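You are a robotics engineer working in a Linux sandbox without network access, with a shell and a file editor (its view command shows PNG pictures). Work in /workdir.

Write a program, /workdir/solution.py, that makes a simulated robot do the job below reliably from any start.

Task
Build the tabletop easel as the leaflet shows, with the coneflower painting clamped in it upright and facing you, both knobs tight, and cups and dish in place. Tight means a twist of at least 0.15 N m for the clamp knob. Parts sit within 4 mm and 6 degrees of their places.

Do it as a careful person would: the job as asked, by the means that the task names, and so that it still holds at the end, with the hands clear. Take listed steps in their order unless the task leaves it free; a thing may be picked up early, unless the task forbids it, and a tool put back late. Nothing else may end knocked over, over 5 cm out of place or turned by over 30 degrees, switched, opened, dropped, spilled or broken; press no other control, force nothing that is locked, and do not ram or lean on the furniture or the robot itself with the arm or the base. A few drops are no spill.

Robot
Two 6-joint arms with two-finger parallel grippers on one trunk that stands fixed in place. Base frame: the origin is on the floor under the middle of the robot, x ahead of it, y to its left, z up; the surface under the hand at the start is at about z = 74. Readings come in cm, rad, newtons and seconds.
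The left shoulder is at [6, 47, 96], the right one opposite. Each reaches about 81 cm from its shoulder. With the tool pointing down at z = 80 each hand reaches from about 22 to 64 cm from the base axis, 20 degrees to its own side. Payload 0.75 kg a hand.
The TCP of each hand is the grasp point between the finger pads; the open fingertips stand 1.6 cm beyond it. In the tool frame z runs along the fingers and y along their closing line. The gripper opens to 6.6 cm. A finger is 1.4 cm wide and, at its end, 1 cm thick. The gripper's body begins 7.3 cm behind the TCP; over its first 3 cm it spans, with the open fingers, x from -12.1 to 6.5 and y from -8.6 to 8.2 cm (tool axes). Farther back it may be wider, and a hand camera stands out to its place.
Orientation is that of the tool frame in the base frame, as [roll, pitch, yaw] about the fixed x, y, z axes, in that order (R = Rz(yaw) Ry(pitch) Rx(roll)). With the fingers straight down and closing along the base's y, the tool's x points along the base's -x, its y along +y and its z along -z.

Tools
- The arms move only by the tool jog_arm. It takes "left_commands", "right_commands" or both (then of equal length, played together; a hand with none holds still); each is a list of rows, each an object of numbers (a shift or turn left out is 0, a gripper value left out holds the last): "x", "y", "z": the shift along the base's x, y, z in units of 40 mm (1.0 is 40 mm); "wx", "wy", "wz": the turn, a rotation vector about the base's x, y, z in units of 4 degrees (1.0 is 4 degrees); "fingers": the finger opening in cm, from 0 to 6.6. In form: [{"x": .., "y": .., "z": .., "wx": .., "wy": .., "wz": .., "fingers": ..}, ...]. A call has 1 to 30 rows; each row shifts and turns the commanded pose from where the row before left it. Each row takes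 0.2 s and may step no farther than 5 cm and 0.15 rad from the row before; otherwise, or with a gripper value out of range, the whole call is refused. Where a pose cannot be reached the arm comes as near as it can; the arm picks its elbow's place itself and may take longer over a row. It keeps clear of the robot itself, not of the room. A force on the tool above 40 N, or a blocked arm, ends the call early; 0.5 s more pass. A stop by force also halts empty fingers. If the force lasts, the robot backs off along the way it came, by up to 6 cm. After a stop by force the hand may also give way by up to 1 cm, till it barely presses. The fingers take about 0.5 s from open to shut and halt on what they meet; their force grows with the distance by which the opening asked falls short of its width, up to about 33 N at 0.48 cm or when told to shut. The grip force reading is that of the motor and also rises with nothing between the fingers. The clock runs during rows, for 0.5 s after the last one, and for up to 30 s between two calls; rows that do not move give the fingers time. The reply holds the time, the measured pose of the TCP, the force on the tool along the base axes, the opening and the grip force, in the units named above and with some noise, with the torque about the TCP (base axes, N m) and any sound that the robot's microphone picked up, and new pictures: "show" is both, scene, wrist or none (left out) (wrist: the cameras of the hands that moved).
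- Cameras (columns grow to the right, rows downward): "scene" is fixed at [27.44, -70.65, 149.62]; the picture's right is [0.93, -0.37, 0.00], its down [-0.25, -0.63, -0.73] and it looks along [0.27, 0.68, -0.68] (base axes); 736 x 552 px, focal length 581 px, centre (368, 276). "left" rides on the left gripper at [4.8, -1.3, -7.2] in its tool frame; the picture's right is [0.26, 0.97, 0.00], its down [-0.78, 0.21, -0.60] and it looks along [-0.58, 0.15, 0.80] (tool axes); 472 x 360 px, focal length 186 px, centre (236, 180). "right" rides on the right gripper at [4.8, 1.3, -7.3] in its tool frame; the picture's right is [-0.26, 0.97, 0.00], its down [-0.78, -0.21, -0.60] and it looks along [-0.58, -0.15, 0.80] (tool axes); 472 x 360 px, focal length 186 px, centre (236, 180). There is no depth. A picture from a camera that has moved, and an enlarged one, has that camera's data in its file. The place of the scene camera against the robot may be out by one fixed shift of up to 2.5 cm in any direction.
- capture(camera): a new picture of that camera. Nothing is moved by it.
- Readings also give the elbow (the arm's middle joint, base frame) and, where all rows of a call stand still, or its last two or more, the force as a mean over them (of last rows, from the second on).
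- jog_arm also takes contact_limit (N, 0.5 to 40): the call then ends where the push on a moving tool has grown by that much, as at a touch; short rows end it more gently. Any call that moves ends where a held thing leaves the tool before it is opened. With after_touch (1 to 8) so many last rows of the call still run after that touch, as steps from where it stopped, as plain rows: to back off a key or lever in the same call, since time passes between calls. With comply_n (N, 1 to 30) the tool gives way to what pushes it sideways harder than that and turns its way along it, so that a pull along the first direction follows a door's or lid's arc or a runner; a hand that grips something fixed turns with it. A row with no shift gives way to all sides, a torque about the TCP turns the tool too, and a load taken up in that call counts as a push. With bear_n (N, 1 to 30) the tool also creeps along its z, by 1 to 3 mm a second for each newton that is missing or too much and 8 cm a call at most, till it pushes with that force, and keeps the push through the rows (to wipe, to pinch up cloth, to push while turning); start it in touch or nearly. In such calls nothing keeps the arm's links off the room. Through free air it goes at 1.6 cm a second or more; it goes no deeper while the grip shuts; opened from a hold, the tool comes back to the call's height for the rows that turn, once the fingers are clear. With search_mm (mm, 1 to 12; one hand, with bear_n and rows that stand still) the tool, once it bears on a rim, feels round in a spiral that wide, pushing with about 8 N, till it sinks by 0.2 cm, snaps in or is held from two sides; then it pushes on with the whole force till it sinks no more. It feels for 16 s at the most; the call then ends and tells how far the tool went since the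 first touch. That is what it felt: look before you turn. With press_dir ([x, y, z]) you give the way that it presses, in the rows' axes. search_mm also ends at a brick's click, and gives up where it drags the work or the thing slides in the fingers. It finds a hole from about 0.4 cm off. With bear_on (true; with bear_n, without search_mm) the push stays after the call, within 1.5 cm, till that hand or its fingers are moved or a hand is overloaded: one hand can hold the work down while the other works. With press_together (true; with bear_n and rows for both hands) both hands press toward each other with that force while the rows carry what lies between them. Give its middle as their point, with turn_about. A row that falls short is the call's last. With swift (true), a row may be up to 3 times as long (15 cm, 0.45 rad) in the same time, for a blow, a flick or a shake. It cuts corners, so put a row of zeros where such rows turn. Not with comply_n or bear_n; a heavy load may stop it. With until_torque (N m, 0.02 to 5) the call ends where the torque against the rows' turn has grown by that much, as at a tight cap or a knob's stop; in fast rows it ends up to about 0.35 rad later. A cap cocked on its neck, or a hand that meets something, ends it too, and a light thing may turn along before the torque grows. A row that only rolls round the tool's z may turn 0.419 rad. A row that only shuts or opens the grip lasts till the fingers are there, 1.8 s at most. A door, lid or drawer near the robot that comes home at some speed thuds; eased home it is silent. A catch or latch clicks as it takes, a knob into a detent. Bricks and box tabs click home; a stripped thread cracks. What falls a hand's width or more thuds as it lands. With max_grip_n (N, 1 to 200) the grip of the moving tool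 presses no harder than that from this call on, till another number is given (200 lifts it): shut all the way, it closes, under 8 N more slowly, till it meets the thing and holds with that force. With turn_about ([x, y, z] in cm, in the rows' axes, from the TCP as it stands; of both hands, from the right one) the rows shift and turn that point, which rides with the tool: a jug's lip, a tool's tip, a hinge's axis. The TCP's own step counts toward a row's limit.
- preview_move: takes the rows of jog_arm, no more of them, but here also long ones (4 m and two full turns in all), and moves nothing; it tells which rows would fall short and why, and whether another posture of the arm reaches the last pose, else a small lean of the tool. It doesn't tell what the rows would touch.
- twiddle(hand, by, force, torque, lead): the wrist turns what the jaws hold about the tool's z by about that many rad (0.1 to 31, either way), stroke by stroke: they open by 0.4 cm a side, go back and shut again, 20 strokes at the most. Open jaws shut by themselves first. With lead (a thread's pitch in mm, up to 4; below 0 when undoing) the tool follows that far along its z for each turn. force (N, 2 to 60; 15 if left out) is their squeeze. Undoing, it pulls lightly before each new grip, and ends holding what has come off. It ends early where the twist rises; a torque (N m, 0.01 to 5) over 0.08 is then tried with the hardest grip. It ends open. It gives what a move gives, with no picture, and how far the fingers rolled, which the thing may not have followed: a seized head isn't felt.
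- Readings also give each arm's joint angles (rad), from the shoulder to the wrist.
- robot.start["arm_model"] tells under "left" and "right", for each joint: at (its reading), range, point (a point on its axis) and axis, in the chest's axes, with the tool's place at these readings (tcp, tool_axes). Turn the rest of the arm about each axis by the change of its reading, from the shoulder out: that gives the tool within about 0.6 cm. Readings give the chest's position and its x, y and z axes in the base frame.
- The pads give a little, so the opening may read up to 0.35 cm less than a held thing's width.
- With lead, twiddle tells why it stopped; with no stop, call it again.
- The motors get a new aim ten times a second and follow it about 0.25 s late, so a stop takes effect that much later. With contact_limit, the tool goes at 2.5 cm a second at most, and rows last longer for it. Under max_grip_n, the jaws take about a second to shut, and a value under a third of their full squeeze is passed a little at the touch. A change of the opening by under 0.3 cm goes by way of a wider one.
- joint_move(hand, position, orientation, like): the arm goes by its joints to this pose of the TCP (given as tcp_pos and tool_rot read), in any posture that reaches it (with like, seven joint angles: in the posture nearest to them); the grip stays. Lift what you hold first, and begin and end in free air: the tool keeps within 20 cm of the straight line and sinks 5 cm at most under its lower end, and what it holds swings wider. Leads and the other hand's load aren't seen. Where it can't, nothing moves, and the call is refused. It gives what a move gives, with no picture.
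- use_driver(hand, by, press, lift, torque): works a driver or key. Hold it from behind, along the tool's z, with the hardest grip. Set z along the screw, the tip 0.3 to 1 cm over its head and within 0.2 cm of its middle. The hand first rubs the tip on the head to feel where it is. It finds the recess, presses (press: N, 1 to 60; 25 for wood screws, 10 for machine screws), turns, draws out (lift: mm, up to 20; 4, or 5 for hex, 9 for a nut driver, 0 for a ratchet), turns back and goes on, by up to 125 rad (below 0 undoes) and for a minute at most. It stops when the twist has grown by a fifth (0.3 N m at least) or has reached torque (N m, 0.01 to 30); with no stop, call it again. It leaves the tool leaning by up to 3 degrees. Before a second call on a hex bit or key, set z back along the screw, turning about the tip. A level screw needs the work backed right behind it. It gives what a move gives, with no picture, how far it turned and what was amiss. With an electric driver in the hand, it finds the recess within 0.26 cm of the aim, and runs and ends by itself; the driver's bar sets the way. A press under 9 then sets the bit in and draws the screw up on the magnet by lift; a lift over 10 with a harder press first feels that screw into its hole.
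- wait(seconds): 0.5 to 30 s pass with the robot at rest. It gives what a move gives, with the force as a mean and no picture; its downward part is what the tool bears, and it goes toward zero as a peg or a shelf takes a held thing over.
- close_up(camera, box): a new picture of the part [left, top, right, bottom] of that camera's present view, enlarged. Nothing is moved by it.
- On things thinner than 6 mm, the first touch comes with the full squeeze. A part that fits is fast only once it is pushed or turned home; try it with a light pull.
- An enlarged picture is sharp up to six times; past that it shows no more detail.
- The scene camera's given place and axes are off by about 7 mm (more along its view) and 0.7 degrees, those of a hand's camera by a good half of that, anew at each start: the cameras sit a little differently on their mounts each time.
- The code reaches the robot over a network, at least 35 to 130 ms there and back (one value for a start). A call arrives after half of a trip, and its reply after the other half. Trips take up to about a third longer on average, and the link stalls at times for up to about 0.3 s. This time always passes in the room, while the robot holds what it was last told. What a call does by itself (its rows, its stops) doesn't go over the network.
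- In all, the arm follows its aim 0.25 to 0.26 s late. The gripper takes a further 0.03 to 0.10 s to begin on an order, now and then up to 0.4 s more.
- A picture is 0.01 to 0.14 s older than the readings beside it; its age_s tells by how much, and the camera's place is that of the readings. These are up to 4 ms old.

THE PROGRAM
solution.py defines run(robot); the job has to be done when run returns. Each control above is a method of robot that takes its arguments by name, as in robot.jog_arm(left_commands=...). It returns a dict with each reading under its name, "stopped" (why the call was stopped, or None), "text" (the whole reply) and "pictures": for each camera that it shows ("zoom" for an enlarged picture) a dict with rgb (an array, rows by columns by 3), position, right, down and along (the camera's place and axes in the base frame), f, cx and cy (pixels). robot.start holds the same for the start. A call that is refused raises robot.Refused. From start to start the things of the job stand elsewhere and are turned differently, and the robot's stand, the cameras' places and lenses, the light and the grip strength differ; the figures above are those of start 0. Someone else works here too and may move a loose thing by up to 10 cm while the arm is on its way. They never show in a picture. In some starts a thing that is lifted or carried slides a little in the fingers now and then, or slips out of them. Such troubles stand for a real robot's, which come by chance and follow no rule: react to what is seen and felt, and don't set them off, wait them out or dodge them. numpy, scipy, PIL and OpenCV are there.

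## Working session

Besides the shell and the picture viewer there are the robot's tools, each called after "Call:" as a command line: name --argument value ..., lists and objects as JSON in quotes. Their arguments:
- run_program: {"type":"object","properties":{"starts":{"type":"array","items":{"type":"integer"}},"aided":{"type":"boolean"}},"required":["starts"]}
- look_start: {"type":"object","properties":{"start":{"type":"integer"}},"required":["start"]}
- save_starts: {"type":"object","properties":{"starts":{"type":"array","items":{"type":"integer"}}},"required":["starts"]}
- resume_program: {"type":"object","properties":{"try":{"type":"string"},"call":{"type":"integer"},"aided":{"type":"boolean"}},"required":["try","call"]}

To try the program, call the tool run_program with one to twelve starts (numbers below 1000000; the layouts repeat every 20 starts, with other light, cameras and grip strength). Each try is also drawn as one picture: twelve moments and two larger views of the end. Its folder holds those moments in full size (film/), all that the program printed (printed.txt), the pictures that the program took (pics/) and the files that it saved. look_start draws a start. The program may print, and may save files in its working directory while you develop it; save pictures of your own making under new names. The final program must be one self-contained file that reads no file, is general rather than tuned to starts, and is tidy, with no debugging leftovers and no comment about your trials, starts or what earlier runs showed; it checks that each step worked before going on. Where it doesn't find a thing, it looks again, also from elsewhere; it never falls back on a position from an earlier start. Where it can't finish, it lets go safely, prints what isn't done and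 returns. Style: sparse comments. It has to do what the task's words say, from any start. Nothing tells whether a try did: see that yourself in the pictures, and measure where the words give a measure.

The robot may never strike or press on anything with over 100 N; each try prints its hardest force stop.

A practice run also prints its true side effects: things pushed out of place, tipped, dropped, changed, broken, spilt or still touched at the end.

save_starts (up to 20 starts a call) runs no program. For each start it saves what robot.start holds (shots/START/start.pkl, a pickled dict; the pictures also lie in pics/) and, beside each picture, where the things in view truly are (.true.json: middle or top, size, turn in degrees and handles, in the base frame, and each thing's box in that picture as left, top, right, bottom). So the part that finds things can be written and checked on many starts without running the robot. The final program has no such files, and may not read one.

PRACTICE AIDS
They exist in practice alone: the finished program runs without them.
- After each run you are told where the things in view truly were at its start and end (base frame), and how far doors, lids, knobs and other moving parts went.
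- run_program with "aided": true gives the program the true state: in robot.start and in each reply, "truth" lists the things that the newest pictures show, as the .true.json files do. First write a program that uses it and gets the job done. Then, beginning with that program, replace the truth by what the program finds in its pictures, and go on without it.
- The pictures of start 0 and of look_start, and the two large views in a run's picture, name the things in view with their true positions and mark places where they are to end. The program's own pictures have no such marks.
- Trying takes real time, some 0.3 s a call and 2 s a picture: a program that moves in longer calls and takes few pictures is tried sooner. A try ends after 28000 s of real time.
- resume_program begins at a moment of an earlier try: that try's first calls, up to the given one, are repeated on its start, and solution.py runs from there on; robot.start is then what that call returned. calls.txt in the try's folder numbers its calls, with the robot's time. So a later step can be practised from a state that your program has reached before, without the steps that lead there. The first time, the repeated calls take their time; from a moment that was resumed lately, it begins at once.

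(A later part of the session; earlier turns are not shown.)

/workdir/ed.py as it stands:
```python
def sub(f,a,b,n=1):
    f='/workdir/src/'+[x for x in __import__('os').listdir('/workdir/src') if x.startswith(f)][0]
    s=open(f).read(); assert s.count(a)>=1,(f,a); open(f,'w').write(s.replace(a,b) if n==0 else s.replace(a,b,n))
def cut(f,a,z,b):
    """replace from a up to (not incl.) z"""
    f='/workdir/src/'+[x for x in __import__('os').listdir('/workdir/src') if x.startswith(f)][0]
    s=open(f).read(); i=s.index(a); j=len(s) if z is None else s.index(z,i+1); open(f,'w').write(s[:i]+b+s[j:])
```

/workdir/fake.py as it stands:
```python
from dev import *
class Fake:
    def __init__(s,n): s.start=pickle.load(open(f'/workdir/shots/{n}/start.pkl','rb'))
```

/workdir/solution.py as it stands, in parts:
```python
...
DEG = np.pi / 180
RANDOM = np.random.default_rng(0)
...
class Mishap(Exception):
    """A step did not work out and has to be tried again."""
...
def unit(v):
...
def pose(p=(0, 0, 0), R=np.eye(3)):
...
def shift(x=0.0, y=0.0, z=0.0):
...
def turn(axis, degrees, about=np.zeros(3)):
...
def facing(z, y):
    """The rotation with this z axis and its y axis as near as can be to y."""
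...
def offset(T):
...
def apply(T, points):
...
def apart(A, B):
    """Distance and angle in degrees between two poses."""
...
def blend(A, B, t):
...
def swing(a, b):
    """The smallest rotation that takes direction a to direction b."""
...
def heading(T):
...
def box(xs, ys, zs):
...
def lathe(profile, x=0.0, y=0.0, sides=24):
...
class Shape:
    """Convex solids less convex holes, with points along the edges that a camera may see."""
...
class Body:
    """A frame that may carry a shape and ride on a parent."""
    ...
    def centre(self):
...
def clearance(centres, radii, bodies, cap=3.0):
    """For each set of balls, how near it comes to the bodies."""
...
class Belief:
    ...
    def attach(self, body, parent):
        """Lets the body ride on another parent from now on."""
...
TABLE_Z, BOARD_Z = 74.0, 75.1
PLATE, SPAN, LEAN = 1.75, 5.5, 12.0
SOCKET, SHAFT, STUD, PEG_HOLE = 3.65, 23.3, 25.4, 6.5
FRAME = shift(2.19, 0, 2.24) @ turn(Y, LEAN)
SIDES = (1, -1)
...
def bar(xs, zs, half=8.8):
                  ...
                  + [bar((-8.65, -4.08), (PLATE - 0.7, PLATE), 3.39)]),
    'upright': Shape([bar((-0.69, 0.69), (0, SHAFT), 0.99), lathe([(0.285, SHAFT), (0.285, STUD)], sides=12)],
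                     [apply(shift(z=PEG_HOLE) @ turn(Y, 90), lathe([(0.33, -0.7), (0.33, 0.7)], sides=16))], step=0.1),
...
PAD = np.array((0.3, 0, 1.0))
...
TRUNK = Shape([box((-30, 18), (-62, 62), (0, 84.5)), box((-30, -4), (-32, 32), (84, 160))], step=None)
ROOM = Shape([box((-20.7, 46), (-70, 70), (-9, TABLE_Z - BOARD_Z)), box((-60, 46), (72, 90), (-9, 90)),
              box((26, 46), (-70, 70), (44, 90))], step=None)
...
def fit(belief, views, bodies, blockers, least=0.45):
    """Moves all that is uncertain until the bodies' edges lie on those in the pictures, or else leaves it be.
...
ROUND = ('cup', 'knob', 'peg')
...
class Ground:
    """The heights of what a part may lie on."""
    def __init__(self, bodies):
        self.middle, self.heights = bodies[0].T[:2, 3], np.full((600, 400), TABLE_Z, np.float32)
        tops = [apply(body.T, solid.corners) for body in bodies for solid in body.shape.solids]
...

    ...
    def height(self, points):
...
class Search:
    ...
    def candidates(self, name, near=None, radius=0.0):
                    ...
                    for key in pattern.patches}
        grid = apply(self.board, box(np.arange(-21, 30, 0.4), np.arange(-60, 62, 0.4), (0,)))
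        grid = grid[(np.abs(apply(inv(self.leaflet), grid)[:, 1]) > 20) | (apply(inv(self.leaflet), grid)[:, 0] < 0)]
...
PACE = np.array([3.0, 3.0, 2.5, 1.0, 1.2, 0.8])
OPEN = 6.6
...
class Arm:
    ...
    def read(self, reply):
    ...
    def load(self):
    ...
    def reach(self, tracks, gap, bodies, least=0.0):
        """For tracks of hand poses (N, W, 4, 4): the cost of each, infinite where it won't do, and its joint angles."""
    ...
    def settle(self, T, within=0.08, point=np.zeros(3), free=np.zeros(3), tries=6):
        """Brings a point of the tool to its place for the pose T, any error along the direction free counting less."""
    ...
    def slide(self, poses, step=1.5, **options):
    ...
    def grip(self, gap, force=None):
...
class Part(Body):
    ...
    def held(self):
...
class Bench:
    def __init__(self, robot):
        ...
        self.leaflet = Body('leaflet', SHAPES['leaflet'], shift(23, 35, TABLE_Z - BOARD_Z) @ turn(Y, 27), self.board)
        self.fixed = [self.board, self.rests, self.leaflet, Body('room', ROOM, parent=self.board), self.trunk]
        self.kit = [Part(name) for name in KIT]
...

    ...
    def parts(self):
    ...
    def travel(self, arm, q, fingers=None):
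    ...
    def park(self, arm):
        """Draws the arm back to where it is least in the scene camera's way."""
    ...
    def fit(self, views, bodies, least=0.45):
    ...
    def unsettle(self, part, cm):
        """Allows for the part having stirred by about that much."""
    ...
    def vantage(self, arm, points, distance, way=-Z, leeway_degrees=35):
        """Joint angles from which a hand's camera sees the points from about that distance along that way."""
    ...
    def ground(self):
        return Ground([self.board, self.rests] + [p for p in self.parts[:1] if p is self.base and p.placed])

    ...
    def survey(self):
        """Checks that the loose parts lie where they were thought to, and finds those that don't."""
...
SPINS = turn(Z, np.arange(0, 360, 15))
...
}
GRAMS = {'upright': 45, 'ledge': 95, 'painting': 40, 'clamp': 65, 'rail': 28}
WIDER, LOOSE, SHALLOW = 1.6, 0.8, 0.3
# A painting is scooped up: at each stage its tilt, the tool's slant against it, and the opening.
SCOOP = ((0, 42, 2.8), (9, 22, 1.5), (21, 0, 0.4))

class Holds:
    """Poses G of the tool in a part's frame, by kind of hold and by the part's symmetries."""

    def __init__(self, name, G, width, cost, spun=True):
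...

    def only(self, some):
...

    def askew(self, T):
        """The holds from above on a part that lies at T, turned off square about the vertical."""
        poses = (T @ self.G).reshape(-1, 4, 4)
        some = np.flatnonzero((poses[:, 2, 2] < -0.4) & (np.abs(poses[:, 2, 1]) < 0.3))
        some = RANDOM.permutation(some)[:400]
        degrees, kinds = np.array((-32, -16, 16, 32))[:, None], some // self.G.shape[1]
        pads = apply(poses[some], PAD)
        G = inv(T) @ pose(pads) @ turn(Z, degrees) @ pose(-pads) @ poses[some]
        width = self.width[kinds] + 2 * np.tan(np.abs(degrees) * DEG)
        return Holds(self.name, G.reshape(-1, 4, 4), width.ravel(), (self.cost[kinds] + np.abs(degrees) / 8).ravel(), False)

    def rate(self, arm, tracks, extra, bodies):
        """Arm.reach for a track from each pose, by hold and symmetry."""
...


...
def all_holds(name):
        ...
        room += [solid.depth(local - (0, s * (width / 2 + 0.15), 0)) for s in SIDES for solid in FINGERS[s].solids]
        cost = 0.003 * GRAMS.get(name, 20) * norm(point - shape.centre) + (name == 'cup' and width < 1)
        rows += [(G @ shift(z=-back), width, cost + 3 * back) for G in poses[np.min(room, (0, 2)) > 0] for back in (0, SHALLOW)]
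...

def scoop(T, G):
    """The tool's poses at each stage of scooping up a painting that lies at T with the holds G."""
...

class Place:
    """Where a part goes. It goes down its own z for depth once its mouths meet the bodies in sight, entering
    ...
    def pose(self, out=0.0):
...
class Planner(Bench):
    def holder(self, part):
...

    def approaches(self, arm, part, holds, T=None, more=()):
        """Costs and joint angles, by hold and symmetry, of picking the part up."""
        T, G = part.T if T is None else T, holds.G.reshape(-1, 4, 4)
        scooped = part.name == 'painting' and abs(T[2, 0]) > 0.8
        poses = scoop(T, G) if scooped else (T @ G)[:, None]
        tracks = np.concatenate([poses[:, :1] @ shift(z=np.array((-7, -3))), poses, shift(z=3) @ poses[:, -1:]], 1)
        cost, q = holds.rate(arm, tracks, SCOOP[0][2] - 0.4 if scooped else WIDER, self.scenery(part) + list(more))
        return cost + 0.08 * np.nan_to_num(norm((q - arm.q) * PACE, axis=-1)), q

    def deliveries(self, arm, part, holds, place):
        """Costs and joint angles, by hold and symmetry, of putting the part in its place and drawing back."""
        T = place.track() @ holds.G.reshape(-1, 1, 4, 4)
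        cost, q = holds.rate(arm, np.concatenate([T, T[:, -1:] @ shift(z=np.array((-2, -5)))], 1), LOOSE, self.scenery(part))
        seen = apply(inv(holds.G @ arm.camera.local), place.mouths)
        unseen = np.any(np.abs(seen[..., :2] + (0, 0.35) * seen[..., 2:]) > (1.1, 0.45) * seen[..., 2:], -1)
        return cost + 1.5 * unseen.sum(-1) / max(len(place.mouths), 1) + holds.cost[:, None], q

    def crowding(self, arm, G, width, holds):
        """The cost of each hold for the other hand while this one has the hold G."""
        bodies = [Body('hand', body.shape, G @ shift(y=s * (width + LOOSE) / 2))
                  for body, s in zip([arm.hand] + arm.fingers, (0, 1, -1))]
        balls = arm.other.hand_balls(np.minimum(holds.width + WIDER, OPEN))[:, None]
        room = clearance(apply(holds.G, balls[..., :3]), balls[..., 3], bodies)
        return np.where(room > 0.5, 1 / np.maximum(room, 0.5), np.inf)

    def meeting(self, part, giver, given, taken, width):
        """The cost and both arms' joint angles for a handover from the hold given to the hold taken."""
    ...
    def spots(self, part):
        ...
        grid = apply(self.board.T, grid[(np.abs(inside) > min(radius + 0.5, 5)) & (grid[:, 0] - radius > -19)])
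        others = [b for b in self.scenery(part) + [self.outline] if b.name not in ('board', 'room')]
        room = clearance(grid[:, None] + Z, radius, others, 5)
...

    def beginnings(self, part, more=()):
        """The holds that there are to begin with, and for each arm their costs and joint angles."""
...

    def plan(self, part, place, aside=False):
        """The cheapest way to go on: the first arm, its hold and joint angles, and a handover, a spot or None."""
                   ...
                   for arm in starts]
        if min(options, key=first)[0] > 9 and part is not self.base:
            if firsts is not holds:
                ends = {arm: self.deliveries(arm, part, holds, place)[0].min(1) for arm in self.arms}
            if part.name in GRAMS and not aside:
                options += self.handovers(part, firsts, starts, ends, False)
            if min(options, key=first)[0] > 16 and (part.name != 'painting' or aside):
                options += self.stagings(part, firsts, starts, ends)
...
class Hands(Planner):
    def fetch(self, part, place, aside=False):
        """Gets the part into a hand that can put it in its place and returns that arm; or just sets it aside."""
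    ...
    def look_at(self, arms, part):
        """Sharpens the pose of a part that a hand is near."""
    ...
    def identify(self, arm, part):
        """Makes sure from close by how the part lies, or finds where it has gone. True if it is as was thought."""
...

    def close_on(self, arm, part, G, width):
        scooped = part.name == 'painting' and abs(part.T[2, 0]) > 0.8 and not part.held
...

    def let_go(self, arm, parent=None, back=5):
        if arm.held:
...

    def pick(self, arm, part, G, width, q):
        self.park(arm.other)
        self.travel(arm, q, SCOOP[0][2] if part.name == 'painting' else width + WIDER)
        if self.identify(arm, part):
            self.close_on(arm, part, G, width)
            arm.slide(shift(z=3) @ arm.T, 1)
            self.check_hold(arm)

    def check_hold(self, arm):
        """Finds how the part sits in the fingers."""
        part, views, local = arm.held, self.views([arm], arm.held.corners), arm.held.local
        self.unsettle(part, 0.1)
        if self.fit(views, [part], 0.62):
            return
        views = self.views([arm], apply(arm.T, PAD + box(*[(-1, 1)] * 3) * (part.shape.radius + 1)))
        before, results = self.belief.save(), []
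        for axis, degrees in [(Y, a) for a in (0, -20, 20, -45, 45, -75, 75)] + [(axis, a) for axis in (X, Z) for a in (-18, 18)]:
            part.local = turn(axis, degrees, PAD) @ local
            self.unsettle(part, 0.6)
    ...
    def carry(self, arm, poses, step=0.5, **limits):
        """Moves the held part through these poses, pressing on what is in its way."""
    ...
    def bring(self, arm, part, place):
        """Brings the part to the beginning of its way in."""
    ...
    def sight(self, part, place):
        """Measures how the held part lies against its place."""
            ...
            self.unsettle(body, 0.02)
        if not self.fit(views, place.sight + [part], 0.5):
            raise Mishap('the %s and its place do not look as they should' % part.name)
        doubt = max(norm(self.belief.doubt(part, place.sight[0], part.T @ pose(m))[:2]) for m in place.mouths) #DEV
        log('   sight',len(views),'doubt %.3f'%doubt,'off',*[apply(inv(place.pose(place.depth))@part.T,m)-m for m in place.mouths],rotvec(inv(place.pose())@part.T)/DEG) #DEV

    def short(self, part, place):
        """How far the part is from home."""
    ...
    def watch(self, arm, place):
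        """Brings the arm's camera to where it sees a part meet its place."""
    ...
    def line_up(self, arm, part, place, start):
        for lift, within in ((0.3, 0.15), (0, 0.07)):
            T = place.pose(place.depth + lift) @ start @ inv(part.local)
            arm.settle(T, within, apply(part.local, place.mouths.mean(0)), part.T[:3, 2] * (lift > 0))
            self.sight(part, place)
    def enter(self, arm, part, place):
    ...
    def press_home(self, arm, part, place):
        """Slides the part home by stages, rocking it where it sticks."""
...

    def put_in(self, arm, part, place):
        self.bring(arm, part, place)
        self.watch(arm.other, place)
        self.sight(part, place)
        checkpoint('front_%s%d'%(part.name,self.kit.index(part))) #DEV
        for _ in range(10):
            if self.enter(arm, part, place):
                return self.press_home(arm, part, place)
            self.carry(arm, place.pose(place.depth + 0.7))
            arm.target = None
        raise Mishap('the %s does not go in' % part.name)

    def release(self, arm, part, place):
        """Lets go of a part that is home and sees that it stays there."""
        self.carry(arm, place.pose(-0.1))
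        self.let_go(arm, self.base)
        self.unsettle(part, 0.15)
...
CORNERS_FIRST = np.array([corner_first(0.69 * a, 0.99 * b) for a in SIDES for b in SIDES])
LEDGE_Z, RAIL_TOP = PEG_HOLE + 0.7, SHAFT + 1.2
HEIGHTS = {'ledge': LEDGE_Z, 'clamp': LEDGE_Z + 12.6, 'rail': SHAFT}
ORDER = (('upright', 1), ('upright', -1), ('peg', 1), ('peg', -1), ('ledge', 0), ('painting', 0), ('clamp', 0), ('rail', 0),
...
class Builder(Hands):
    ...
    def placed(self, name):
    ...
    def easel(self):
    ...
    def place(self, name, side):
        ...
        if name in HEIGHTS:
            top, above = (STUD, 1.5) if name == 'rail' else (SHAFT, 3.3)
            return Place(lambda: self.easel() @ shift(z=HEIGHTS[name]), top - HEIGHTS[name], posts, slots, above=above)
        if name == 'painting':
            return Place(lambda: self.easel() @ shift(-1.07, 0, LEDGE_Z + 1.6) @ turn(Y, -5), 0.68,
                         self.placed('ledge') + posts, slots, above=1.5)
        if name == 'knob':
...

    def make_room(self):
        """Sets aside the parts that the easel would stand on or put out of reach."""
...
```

View /workdir/v/a.png

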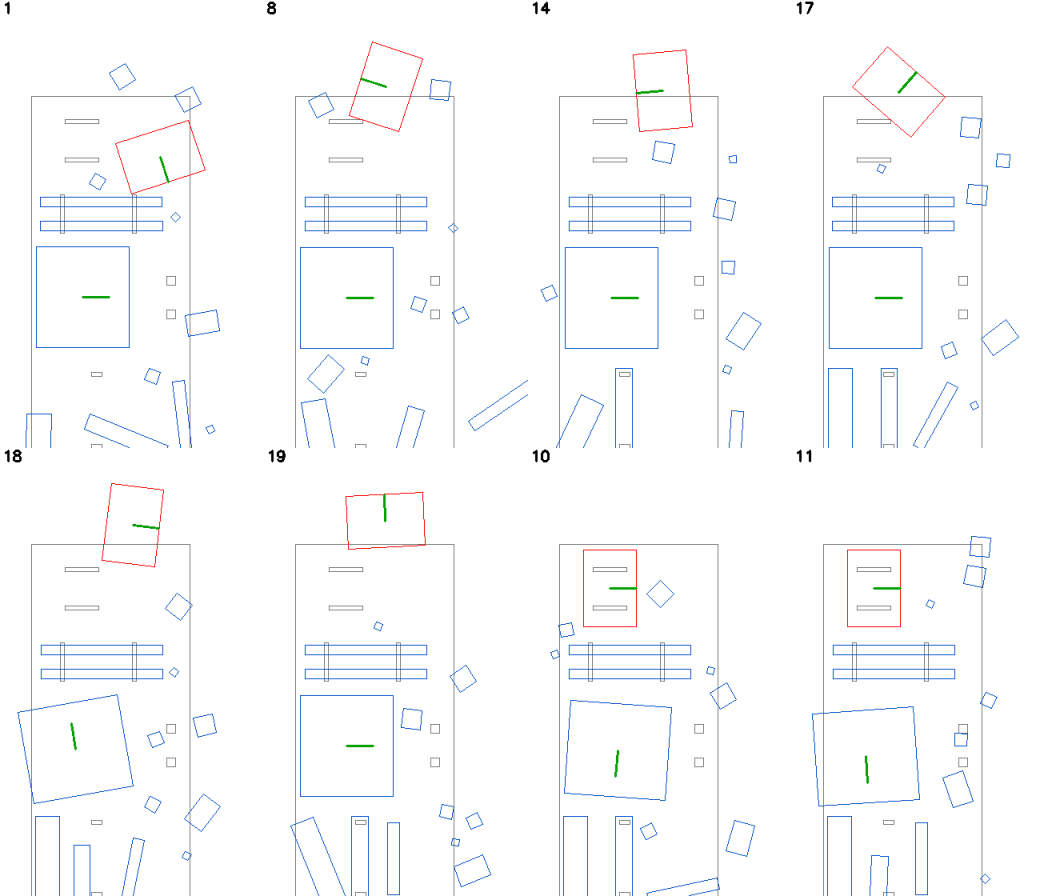

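```bash
cd /workdir && python - <<'EOF'
from ed import *
# geometry
sub('b',"SOCKET, SHAFT, STUD, PEG_HOLE = 3.65, 23.3, 25.4, 6.5","SOCKET, SHAFT, SHOULDER, STUD, PEG_HOLE = 3.65, 23.3, 23.55, 25.4, 6.5")
sub('b',"""Shape([bar((-0.69, 0.69), (0, SHAFT), 0.99), lathe([(0.285, SHAFT), (0.285, STUD)], sides=12)],""",
"""Shape([np.vstack([bar((-0.69, 0.69), (0, SHAFT), 0.99), bar((-0.48, 0.48), (SHOULDER,), 0.78)]),
                      lathe([(0.285, SHOULDER), (0.285, STUD)], sides=12)],""")
cut('b',"ROOM = Shape",None,"""TABLE = Shape([box((-20.7, 46), (-70, 70), (-9, TABLE_Z - BOARD_Z))], step=None)
ROOM = Shape([box((-60, 46), (72, 90), (-9, 90)), box((26, 46), (-70, 70), (44, 90))], step=None)
""")
sub('d',"np.full((600, 400), TABLE_Z, np.float32)","np.full((600, 400), TABLE_Z - 9, np.float32)")
sub('d',"np.arange(-21, 30, 0.4)","np.arange(-20.4, 30, 0.4)")
sub('f',"        self.fixed = [self.board, self.rests, self.leaflet, Body('room', ROOM, parent=self.board), self.trunk]",
"        self.table, room = Body('table', TABLE, parent=self.board), Body('room', ROOM, parent=self.board)\n        self.fixed = [self.board, self.rests, self.leaflet, self.table, room, self.trunk]")
sub('f',"Ground([self.board, self.rests] + [p for p in self.parts[:1] if p is self.base and p.placed])","Ground([self.board, self.rests, self.table] + [p for p in self.parts if p is self.base and p.placed])")
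sub('g',"if b.name not in ('board', 'room')]","if b not in (self.board, self.table)]")
# holds
sub('g',"GRAMS = {'upright': 45, 'ledge': 95, 'painting': 40, 'clamp': 65, 'rail': 28}","OFF_CENTRE = {'upright': 0.14, 'ledge': 0.3, 'painting': 0.12, 'clamp': 0.3, 'rail': 0.35}")
sub('g',"cost = 0.003 * GRAMS.get(name, 20) * norm","cost = OFF_CENTRE.get(name, 0.06) * norm")
sub('g',"part.name in GRAMS and","part.name in OFF_CENTRE and")
cut('g',"# A painting is scooped","\n\nclass Holds","SLANT, SCOOP_GAP = 27 * DEG, 6.2\n")
cut('g',"    def askew(","    def rate(",'''    def askew(self, T):
        """The holds from above on a part that lies at T, turned off square about the vertical and raised a little."""
        poses = (T @ self.G).reshape(-1, 4, 4)
        some = np.flatnonzero((poses[:, 2, 2] < -0.3) & (np.abs(poses[:, 2, 1]) < 0.3))
        some = RANDOM.permutation(some)[:500]
        degrees, lifts = box((-32, -16, 0, 16, 32), (0, 0.25), (0,)).T[:2, :, None]
        pads, kinds = apply(poses[some], PAD), some // self.G.shape[1]
        G = inv(T) @ shift(z=lifts) @ pose(pads) @ turn(Z, degrees) @ pose(-pads) @ poses[some]
        width, cost = self.width[kinds] + 2 * np.tan(np.abs(degrees) * DEG), self.cost[kinds] + np.abs(degrees) / 8 + 3 * lifts
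        return Holds(self.name, G.reshape(-1, 4, 4), width.ravel(), cost.ravel(), False)

''')
cut('g',"def scoop(","class Place",'''def lies_flat(part, T):
    return part.name == 'painting' and abs(T[2, 0]) > 0.8 and not part.held


def scoop(T, G, ground):
    """For holds G on a painting that lies at T: the slanted tool's poses with its lower finger before the edge
    and under it, and the height of the gap there."""
    pad, way = apply(G, PAD), G[:, :3, 2]
    inset = np.min(((8, 5.5) + np.sign(way[:, 1:]) * (pad[:, 1:] - (0, 5.5))) / (np.abs(way[:, 1:]) + 1e-9), 1)
    edge, ahead, across = apply(T, pad - way * inset[:, None]), unit(way @ T[:3, :3].T * (1, 1, 0)), (T @ G)[:, :3, 0]
    floor = np.max([ground.height(edge + a * ahead + b * across) for a in (-1.5, 0, 1.2) for b in (-1.1, 1.1)], 0)
    gap = np.where(inset < 1, np.minimum(edge[:, 2] - 0.2 - 0.7 * np.abs(across[:, 2]) - floor, 1.5), 0)
    R = facing(np.cos(SLANT) * ahead - np.sin(SLANT) * Z, (T @ G)[:, :3, 1])
    tip = np.sign(R[:, 2:, 1]) * (0, -SCOOP_GAP / 2 - 1, 0) + (0, 0, 1.6)
    depth = (gap - np.cos(SLANT)) / np.tan(SLANT) - np.sin(SLANT) + 0.6
    return np.stack([pose(edge + ahead * d[:, None] - Z * (gap[:, None] + 0.1), R) @ pose(-tip) for d in (0 * gap - 1.3, depth)], 1), gap


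''')
cut('g',"    def approaches(","    def deliveries(",'''    def approaches(self, arm, part, holds, T=None, more=()):
        """Costs and joint angles, by hold and symmetry, of picking the part up."""
        T, G = part.T if T is None else T, holds.G.reshape(-1, 4, 4)
        poses, gap = scoop(T, G, self.ground()) if lies_flat(part, T) else ((T @ G)[:, None], np.full(len(G), 1.5))
        tracks = np.concatenate([poses[:, :1] @ shift(z=np.array((-7, -3))), poses, shift(z=3) @ poses[:, -1:]], 1)
        tracks[gap < 1.03] = np.nan
        cost, q = holds.rate(arm, tracks, SCOOP_GAP - 0.4 if lies_flat(part, T) else WIDER, self.scenery(part) + list(more))
        return cost + 0.08 * np.nan_to_num(norm((q - arm.q) * PACE, axis=-1)) + 5 * (1.5 - gap).reshape(cost.shape), q

    def ease(self, part, T=None, more=()):
        """The least cost of picking the part up."""
        holds, picks = self.beginnings(part, T, more)
        return min(np.min(cost + holds.cost[:, None]) for cost, _ in picks.values())

    def steering(self, part, poses, holds):
        """The cost, arm, hold, width and joint angles with which the part is best gripped and led through the poses."""
        T, options = poses @ holds.G.reshape(-1, 1, 4, 4), []
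        tracks = np.concatenate([T[:, :1] @ shift(z=np.array((-6, -3))), T, T[:, -1:] @ shift(z=-5)], 1)
        for arm in self.arms:
            cost, q = holds.rate(arm, tracks, WIDER, self.scenery(part))
            cost += holds.cost[:, None]
            k = np.unravel_index(cost.argmin(), cost.shape)
            options.append((cost[k], arm, holds.G[k], holds.width[k[0]], q[k]))
        return min(options, key=first)

''')
cut('g',"    def beginnings(","    def plan(",'''    def beginnings(self, part, T=None, more=()):
        """The holds that there are to begin with, and for each arm their costs and joint angles."""
        arm, holds = self.holder(part), all_holds(part.name)
        if arm:
            return Holds(part.name, inv(part.local)[None], [arm.width], [0]), {arm: (np.zeros((1, 1)), arm.q[None, None])}
        picks = {arm: self.approaches(arm, part, holds, T, more) for arm in self.arms}
        if min(cost.min() for cost, _ in picks.values()) == np.inf and part.name != 'painting':
            holds = holds.askew(part.T if T is None else T)
            picks = {arm: self.approaches(arm, part, holds, T, more) for arm in self.arms}
        return holds, picks

    def push_tracks(self, part, way, length, ground):
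        """Tracks on which the fingertips push a part that far along the ground, and their opening."""
        across, corners = np.cross(Z, way), part.corners
        along, gap = (corners - part.centre) @ way, np.clip(np.ptp(corners @ across) / 2 - 2, 0, 3)
        ends = part.centre + np.outer(along.min() + np.array((-1, length)), way)
        floor = ground.height(np.linspace(*(ends - 0.8 * way), 12)[:, None] + np.outer((-1, 0, 1), across) * (gap / 2 + 1.3)).max()
        tilts = np.radians((0, 15, -15, 30, -30, 45, -45))[:, None]
        R = np.concatenate([facing(np.sin(tilts) * way - np.cos(tilts) * Z, s * across) for s in SIDES])
        tips = box((-0.7, 0.7), (0,), (1.6,)) @ R.swapaxes(1, 2)
        toes = np.outer((tips @ way).max(1), way) + np.outer(tips[..., 2].min(1), Z)
        T = pose(ends * (1, 1, 0) + (floor + 0.12) * Z - toes[:, None], R[:, None])
        if floor + 0.1 < corners[along < along.min() + 0.5, 2].mean():
            return np.concatenate([T[:, :1] @ shift(z=-6), T, T[:, 1:] @ shift(z=-5)], 1), gap
        return None, gap

    def pushes(self, part):
        """Options for pushing a part to where it can be picked up, or nearer to that: cost, arm, track, opening, angles."""
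        ground, balls, scenery = self.ground(), part.shape.balls(), self.scenery(part)
        loose = [p for p in self.parts if p is not part and not p.placed and p is not self.base]
        axes = SPINS[:12:3, :3, 0] if part.name in ROUND else [unit(a * (1, 1, 0)) for a in part.T[:3, :3].T if abs(a[2]) < 0.5]
        havens = apply(self.board.T, [(6, 39, 0), (-19, 52, -1.1)] if part.name == 'painting' else [(0, 24, 0), (0, -24, 0)])
        for way in [s * axis for axis in axes for s in SIDES]:
            bumps, steady = 0, False
            for length in np.arange(1, 20 if part.name == 'painting' else 8, 1.2):
                T = pose(length * way) @ part.T
                level = ground.level(part.name, T)
                T = T if level is None else level
                room = [clearance(apply(T, balls[:, :3]), balls[:, 3], some) for some in ([self.rests, self.base], loose)]
                tracks, gap = self.push_tracks(part, way, length, ground)
                if tracks is None or room[0] < min(0.3, clearance(apply(part.T, balls[:, :3]), balls[:, 3], [self.rests, self.base])):
                    break
                bumps += room[1] < 0.2
                if steady and level is not None:
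                    away = norm((apply(T, part.shape.centre) - havens) * (1, 1, 30), axis=1).min()
                    worth = min(self.ease(part, T), 30 + away) + 0.15 * length + bumps
                    for arm in self.arms:
                        cost, q = arm.reach(tracks, gap, scenery, 0.05)
                        cost += 2 * (1 + tracks[:, 0, 2, 2])
                        yield cost.min() + worth, arm, tracks[cost.argmin()], gap, q[cost.argmin(), 0], T
                steady = level is not None

''')
sub('g',"""        if min(options, key=first)[0] > 9 and part is not self.base:""","""        if min(options, key=first)[0] > 9:""")
sub('g',"if min(options, key=first)[0] > 16 and (part.name != 'painting' or aside):","if min(options, key=first)[0] > 16 and part.name != 'painting':")
cut('g',"    def close_on(","    def let_go(",'''    def inspect(self, part):
        """Has the nearer hand's camera look at a part."""
        arm = self.arms[int(part.centre[1] < 0)]
        self.park(arm.other)
        way = unit(part.centre - arm.shoulder.T[:3, 3]) - 0.6 * Z
        self.travel(arm, self.vantage(arm, part.corners, 17 + part.shape.radius, way, 45), OPEN)
        self.identify(arm, part)

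    def shove(self, part):
        cost, arm, track, gap, q, goal = min(self.pushes(part), key=first, default=[np.inf] * 6)
        if cost == np.inf:
            raise Mishap('the %s can be neither gripped nor pushed' % part.name)
        log('SHOVE',part.name,'%.1f'%cost,arm.name,part.centre,apply(goal,part.shape.centre)) #DEV
        self.park(arm.other)
        self.travel(arm, q, gap)
        if self.identify(arm, part):
            arm.slide(shift(z=0.7) @ track[1])
            arm.settle(shift(z=0.5) @ track[1], 0.2)
            arm.slide(shift(z=-0.2) @ track[1:3], 0.7, pressing=True)
            arm.slide([blend(track[2], track[1], 0.4 / apart(*track[1:3])[0]), track[3]])
            part.local = goal
            self.identify(arm, part)

    def close_on(self, arm, part, G, width):
        scooped = lies_flat(part, part.T)

        def stages():
            return scoop(part.T, G[None], self.ground())[0][0] if scooped else [part.T @ G]

        arm.slide(stages()[0] @ shift(z=-2.6), 2)
        self.look_at([arm], part)
        if scooped:
            arm.settle(shift(z=0.6) @ stages()[0], 0.2, PAD)
            arm.slide(shift(z=-0.25) @ stages(), 0.5, pressing=True)
            arm.target = None
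        else:
            arm.settle(stages()[0] @ shift(z=-2.2), 0.2, PAD, arm.T[:3, 2])
            arm.slide(stages()[0], 1)
            arm.settle(stages()[0], 0.13, PAD, tries=3)
        log('   closing, off by',apply(inv(stages()[-1])@arm.T,PAD)-PAD,arm.force) #DEV
        arm.grip(0)
        log('   gap %.2f for %.2f'%(arm.gap,width)) #DEV
        if not 0.3 * width - 0.05 < arm.gap < width + 0.35:
            arm.grip(width + WIDER)
            arm.slide(arm.T @ shift(z=-5))
            raise Mishap('the %s was not gripped' % part.name)
        self.belief.attach(part, arm.hand)
        expected = part.local @ G
        centred = shift(y=-apply(expected, PAD)[1]) @ pose(PAD, swing(expected[:3, 1], Y)) @ pose(-PAD) @ part.local
        arm.held, arm.width, arm.other.held = part, arm.gap + 0.1, None
        part.local, part.level = shift(z=0.5) @ inv(G) if scooped else centred, False
        self.unsettle(part, 0.5 if scooped else 0.15)
        return 3 + 4 * scooped

''')
cut('g',"    def pick(","    def check_hold(",'''    def pick(self, arm, part, G, width, q):
        self.park(arm.other)
        self.travel(arm, q, SCOOP_GAP if lies_flat(part, part.T) else width + WIDER)
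        if self.identify(arm, part):
            lift = self.close_on(arm, part, G, width)
            arm.slide(shift(z=lift) @ arm.T, 1)
            self.check_hold(arm)

    def seize(self, part, poses, holds):
        """Grips a part where it is, so that it can be led through the poses; returns the arm, or None if there is no way."""
        cost, arm, G, width, q = self.steering(part, poses, holds)
        if cost < np.inf:
            self.park(arm.other)
            self.travel(arm, q, width + WIDER)
            self.close_on(arm, part, G, width)
            return arm

''')
sub('g',"""        if not self.fit(views, place.sight + [part], 0.5):
            raise Mishap('the %s and its place do not look as they should' % part.name)
""","""        if not (self.fit(views, place.sight + [part], 0.55) or self.refit(views, part, place)):
            raise Mishap('the %s and its place do not look as they should' % part.name)
""")
sub('g',"    def short(self, part, place):",'''    def refit(self, views, part, place):
        """Fits the views again, allowing for the part and the easel having shifted."""
        if part.held:
            self.check_hold(self.holder(part))
        for body in {part, self.base, *place.sight}:
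            self.unsettle(body, 0.25)
        return self.fit(views, place.sight + [part], 0.5)

    def short(self, part, place):''')
sub('g',"((0.3, 0.15), (0, 0.07))","((0.4, 0.15), (0.08, 0.07))")
sub('g',"part.T[:3, 2] * (lift > 0))","part.T[:3, 2] * (lift > 0.2))")
cut('g',"    def put_in(",None,'''    def put_in(self, arm, part, place):
        for _ in range(8):
            if self.enter(arm, part, place):
                return
            self.carry(arm, place.pose(place.depth + 0.7))
            arm.target = None
        raise Mishap('the %s does not go in' % part.name)

    def release(self, arm, part, place):
        self.let_go(arm, self.base)
        self.unsettle(part, 0.15)
        views = self.views(self.arms, part.corners)
        if not (self.fit(views, place.sight + [part], 0.55) or self.refit(views, part, place)):
            raise Mishap('the %s did not stay in its place' % part.name)
        log('   REST',part.name,offset(inv(place.pose())@part.T)*(1,1,1,57,57,57)) #DEV
''')
sub('h',"LEDGE_Z, RAIL_TOP = PEG_HOLE + 0.7, SHAFT + 1.2","LEDGE_Z, RAIL_TOP = PEG_HOLE + 0.7, SHOULDER + 1.2")
sub('h',"'rail': SHAFT}","'rail': SHOULDER}")
sub('h',"else (SHAFT, 3.3)","else (SHOULDER, 3.1)")
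cut('h',"    def make_room(",None,'''    def site_base(self):
        """Turns the base on the board till it faces the robot."""
        for _ in range(6):
            goal = self.board.T @ shift(-5.65, 0, 0)
            degrees = heading(inv(goal) @ self.base.T)
            log('SITE',apart(goal,self.base.T)) #DEV
            if abs(degrees) < 4 and apart(goal, self.base.T)[0] < 3:
                self.base.placed = True
                return
            self.base.placed, arm = False, None
            turns = goal @ shift(y=-0.7 * (abs(degrees) > 15)) @ turn(Z, np.linspace(degrees, 0, 2 + int(abs(degrees) / 15)))
            poses = np.concatenate([[self.base.T], turns, [goal]])
            for count in range(len(poses), 2, -2):
                arm = self.seize(self.base, poses[:count], all_holds('base'))
                if arm:
                    break
            else:
                raise Mishap('the base cannot be turned')
            self.carry(arm, shift(z=0.15) @ poses[1:count], 1)
            arm.target = None
            arm.settle(poses[count - 1] @ inv(self.base.local), 0.2, tries=2)
            self.let_go(arm)
            self.unsettle(self.base, 0.5)
            self.identify(arm, self.base)
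            self.survey()

    def free(self, part):
        """Sees to it that the part can be picked up."""
        for attempt in range(7):
            if self.ease(part) < np.inf:
                return
            if not attempt:
                self.inspect(part)
                continue
            for other in self.parts:
                if other not in (part, self.base) and not other.placed and norm(other.centre - part.centre) < 22:
                    other.found = False
                    helps = self.ease(part) < np.inf
                    other.found = True
                    if helps and other.name != 'painting' and self.ease(other) < np.inf:
                        log('IN THE WAY',other.name) #DEV
                        self.fetch(other, self.place(other.name, 1), aside=True)
                        break
            else:
                self.shove(part)

    def make_room(self):
        """Sets aside the parts that the easel would stand on or put out of reach."""
        for part in self.parts:
            if not part.placed and part.name not in ('upright', 'painting'):
                self.free(part)
                balls = part.shape.balls()
                if (part.held or self.ease(part, more=[self.outline]) > self.ease(part) + 2
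                        or clearance(apply(part.T, balls[:, :3]), balls[:, 3], [self.outline]) < 0):
                    log('ASIDE',part.name) #DEV
                    self.fetch(part, self.place(part.name, 1), aside=True)

    def screw_on(self, arm, knob, place):
        self.line_up(arm, knob, place, shift(z=0.25))
        self.carry(arm, place.pose(place.depth - 0.5))
        log('   on stud',offset(inv(place.pose())@knob.T),arm.force) #DEV
        self.sight(knob, place)
        self.carry(arm, place.pose(place.depth - 0.5) @ turn(Z, np.arange(-10, -61, -10)), 1.5)
        log('   turned',offset(inv(place.pose())@knob.T),arm.force) #DEV
        self.sight(knob, place)
        self.let_go(arm, self.base)
        checkpoint('on_knob%d'%self.kit.index(knob)) #DEV

    def tighten(self, knob, place):
        holds = all_holds('knob')
        holds = holds.only((holds.width > 2) & (holds.G[:, 0, 2, 2] < -0.4))
        options = [(*self.steering(knob, place.pose() @ turn(Z, np.linspace(0, -d, 2 + d // 20)), holds), d) for d in (120, 90, 60, 40)]
        cost, arm, G, width, q, degrees = min(options, key=lambda option: option[0] + 200 / option[-1])
        log('   strokes',arm.name,degrees,G[:3,2]) #DEV
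        self.travel(arm, q, width + WIDER)
        self.watch(arm.other, place)
        for _ in range(16):
            self.unsettle(knob, 0.1)
            self.sight(knob, place)
            out = self.short(knob, place)
            T = place.pose(out) @ turn(Z, np.linspace(0, -degrees, 13)) @ G
            arm.slide(T[0])
            arm.settle(T[0], 0.13, PAD, tries=3)
            arm.grip(0)
            try:
                arm.slide(pose(-0.1 * knob.T[:3, 2]) @ T[1:], 2.5, pressing=True, until_torque=0.25)
            except Mishap as e:
                pass
            log('   STROKE from %.2f'%out,offset(inv(T[-1])@arm.T),arm.force,arm.torque,'gap %.2f'%arm.gap) #DEV
            arm.target = None
            arm.grip(width + WIDER)
            arm.slide(T[::-1] @ shift(z=-1), 3)
        arm.slide(arm.T @ shift(z=-5))

    def fit_part(self, name, side=0):
        place, part = self.place(name, side), self.choose(name, side)
        log('STEP',name,side) #DEV
        self.free(part)
        arm = self.fetch(part, place)
        self.bring(arm, part, place)
        self.watch(arm.other, place)
        try:
            self.sight(part, place)
            if name == 'knob':
                self.screw_on(arm, part, place)
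                self.tighten(part, place)
            else:
                self.put_in(arm, part, place)
                self.press_home(arm, part, place)
                self.carry(arm, place.pose(-0.1))
                self.release(arm, part, place)
        except Mishap:
            if part.held:
                arm.target = None
                arm.slide(pose(place.pose()[:3, 2] * (place.depth + 1.5 - self.short(part, place))) @ arm.T, 1)
            raise
        part.placed = True
        checkpoint('in_%s%d'%(part.name,self.kit.index(part))) #DEV

    def recover(self):
        """Finds out how things stand after a mishap."""
        for arm in self.arms:
            arm.target = None
            if arm.held is self.base:
                self.let_go(arm)
            if arm.held:
                arm.grip(0)
                if arm.gap < 0.6 * (arm.width - 0.1) - 0.05:
                    arm.held.found, arm.held.parent, arm.held = False, None, None
            if not arm.held:
                arm.grip(min(arm.gap + 1, OPEN))
        self.survey()

    def persist(self, step, *args, tries=4):
        for left in range(tries)[::-1]:
            try:
                return step(*args)
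            except (Mishap, self.robot.Refused) as trouble:
                log('MISHAP',str(trouble)[:200]) #DEV
                if not left:
                    raise
                self.recover()
''')
sub('h',"""            return Place(lambda: self.easel() @ shift(-1.07, 0, LEDGE_Z + 1.6) @ turn(Y, -5), 0.68,
                         self.placed('ledge') + posts, slots, above=1.5)""","""            ledge = self.placed('ledge')
            return Place(lambda: pose(apply(ledge[0].T, (-1.05, 0, 1.6)), (self.easel() @ turn(Y, -5))[:3, :3]), 0.68,
                         ledge + posts, slots, above=1.5)""")
EOF
cat > t20.py <<'EOF'
exec(open("off.py").read())
def ck(run,tag='seen',cls=None):
    s=pickle.load(open(f'runs/{run}/ck_{tag}.pkl','rb')); b=(cls or Builder)(Fake(int(run.split('start')[1])%20)); _load(b,s); return b
_log=log
def log(*a): pass
def why(b,p,pl):
    h=all_holds(p.name)
    return ' '.join('%s pick %d goal %d'%(a.name,np.isfinite(b.approaches(a,p,h)[0].min(1)).sum(),np.isfinite(b.deliveries(a,p,h,pl)[0].min(1)).sum()) for a in b.arms)
def virtual(b):
    def pick(arm,p,G,w,q): arm.held=p; arm.width=w; p.parent=arm.hand; p.local=inv(G); print(arm.name[0],end='')
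    def down(arm,p,s): arm.held=None; p.parent=None; p.local=s.T; print('_'+p.name[:3],end=' ')
    def over(arm,p,G,w,*a): arm.held=None; print('>',end=''); pick(arm.other,p,G,w,0)
    def shove(p):
        o=min(b.pushes(p),key=first,default=[np.inf])
        if o[0]==np.inf: raise Mishap('no push for '+p.name)
        print('[push %s %.0f %s]'%(p.name,o[0],(o[-1]-p.T)[:2,3].round(0)),end=''); p.local=o[-1]
    b.pick,b.set_down,b.hand_over,b.shove,b.inspect=pick,down,over,shove,lambda p:0
def play(b):
    t=time.time(); virtual(b); b.base.local=b.board.T@shift(-5.65,0,0); b.base.placed=True
    try: b.make_room()
    except Mishap as e: print('\n  FAIL room',e)
    for name,side in ORDER:
        p=b.choose(name,side); pl=b.place(name,side); print(' ',name[:3],end=':')
        try: b.free(p); b.fetch(p,pl)
        except Mishap as e: print('\n  FAIL',name,side,p.centre.round(1),'up',p.T[2,:3].round(2),why(b,p,pl),e)
        p.parent=None; p.local=pl.pose(); p.placed=True; b.arms[0].held=b.arms[1].held=None
    print(' %.0fs'%(time.time()-t))
if __name__=='__main__':
    for run in sys.argv[1:]:
        b=ck(run); print('==',run,b.board.T[:2,3],[p.name for p in b.kit if not p.found]); play(b)
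EOF
cat > exp1.py <<'EOF'
def run(robot):
    robot=_Robot(robot); b=Builder(robot)
    guarded(b.get_bearings); checkpoint('seen')
EOF
cp solution.py /tmp/keep.py; (timeout 560 python t20.py 018_start3 018_start5 018_start16 > /tmp/a.txt 2>&1 &  timeout 560 python t20.py 012_start18 012_start0 018_start2 >/tmp/b.txt 2>&1; wait); cat /tmp/a.txt /tmp/b.txt
```

```text
== 018_start3 [42.8 -0.4] []

  FAIL room no push for dish
  upr:l  upr:l  peg:l  peg:l  led:r>l  pai:l  cla:r>l  rai:r>l  kno:l  kno:r  dis:
  FAIL dish 0 [62.9 -4.3 75.4] up [ 0.09 -0.06  0.99] left pick 0 goal 10 right pick 0 goal 11 no push for dish
  cup:l  cup:l 22s
== 018_start5 [47.7  3.1] []
  upr:l  upr:l  peg:r  peg:r  led:r>l  pai:l  cla:r  rai:r>l  kno:l  kno:r  dis:r_dis r  cup:l  cup:l 21s
== 018_start16 [42.8 -3.9] []
r_kno r_kno   upr:l  upr:l  peg:l  peg:l  led:r>l  pai:l  cla:r  rai:r>l  kno:r>l  kno:r  dis:r  cup:l  cup:l 51s
== 012_start18 [46.3  8.7] []
l_kno   upr:l  upr:l  peg:l  peg:r  led:r>l  pai:[push painting 7 [-0. -3.]]l>r  cla:r>l  rai:r>l  kno:l  kno:r>l>r  dis:r>l  cup:l  cup:l 57s
== 012_start0 [51.2 -6. ] []
r_kno [push peg 10 [-2. -2.]]r_peg   upr:l  upr:l>r  peg:r  peg:r  led:r>l  pai:l  cla:r  rai:r>l  kno:r>l  kno:r  dis:r  cup:l  cup:l 58s
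== 018_start2 [49.8 -7.4] []
r_kno l_peg   upr:l  upr:l>r  peg:l  peg:l  led:r>l  pai:l  cla:r  rai:r>l  kno:l_kno l  kno:r  dis:r  cup:l  cup:l 24s
```

```bash
cd /workdir && cat > t22.py <<'EOF'
exec(open("t20.py").read().split("if __name__")[0])
def diag(b,p):
    h=all_holds(p.name); print(p.name,apply(inv(b.board.T),p.centre).round(1),'R',p.T[:3,:3].round(2).tolist(),'trunk',b.trunk.T[:3,3])
    G=h.G.reshape(-1,4,4); W=np.repeat(h.width,h.G.shape[1]); P=(p.T@G)[:,None]
    tr=np.concatenate([P@shift(z=np.array((-7,-3))),P,shift(z=3)@P],1)
    for a in b.arms:
        c,q=a.reach(tr,np.minimum(W+WIDER,OPEN),[],0); ok=np.flatnonzero(np.isfinite(c)); print(a.name,len(ok),'of',len(G))
        sc=b.scenery(p); rooms=np.array([[a.room(q[i],min(W[i]+WIDER,OPEN),[o]).min() for o in sc] for i in ok]).reshape(-1,len(sc))
        for j in np.argsort(-rooms.min(1))[:4]: i=ok[j]; print('  ',W[i],apply(G[i],PAD).round(1),P[i,0,:3,2].round(2),'%.2f'%rooms[j].min(),sc[rooms[j].argmin()].name)
if __name__=='__main__':
  for a in sys.argv[1:]:
    run,k=a.split(':'); b=ck(run); diag(b,b.kit[int(k)])
EOF
python t22.py 018_start3:7 012_start0:12 012_start0:13 2>&1 | cut -c1-150
```

```text
dish [20.1 -3.9  0.3] R [[-0.73, 0.68, 0.11], [-0.68, -0.73, 0.02], [0.09, -0.06, 0.99]] trunk [-3.3   0.59 -0.02]
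left 0 of 744
right 0 of 744
peg [  4.6 -30.    1.7] R [[0.52, -0.85, -0.01], [0.85, 0.52, -0.0], [0.01, -0.01, 1.0]] trunk [ 0.95 -0.11 -0.13]
left 0 of 6144
right 1714 of 6144
   1.4 [ 0.  -0.   1.1] [ 0.01  0.   -1.  ] 2.49 board
   1.4 [-0.   0.   1.1] [ 0.01  0.   -1.  ] 2.49 board
   1.4 [ 0.  -0.   1.1] [ 0.01  0.   -1.  ] 2.49 board
   1.4 [ 0.  -0.   1.1] [ 0.01  0.   -1.  ] 2.49 board
peg [16.  -5.6  0.7] R [[0.06, 0.03, -1.0], [-0.18, 0.98, 0.02], [0.98, 0.17, 0.06]] trunk [ 0.95 -0.11 -0.13]
left 0 of 6144
right 158 of 6144
   0.57 [ 0.3 -0.1 -1.1] [ 0.46  0.36 -0.81] -0.27 base
   0.57 [ 0.3 -0.1 -1. ] [ 0.46  0.36 -0.81] -0.27 base
   1.4 [ 0.3 -0.1  1. ] [ 0.46  0.36 -0.81] -0.39 board
   1.4 [ 0.3 -0.1  1. ] [ 0.46  0.36 -0.81] -0.39 board
```

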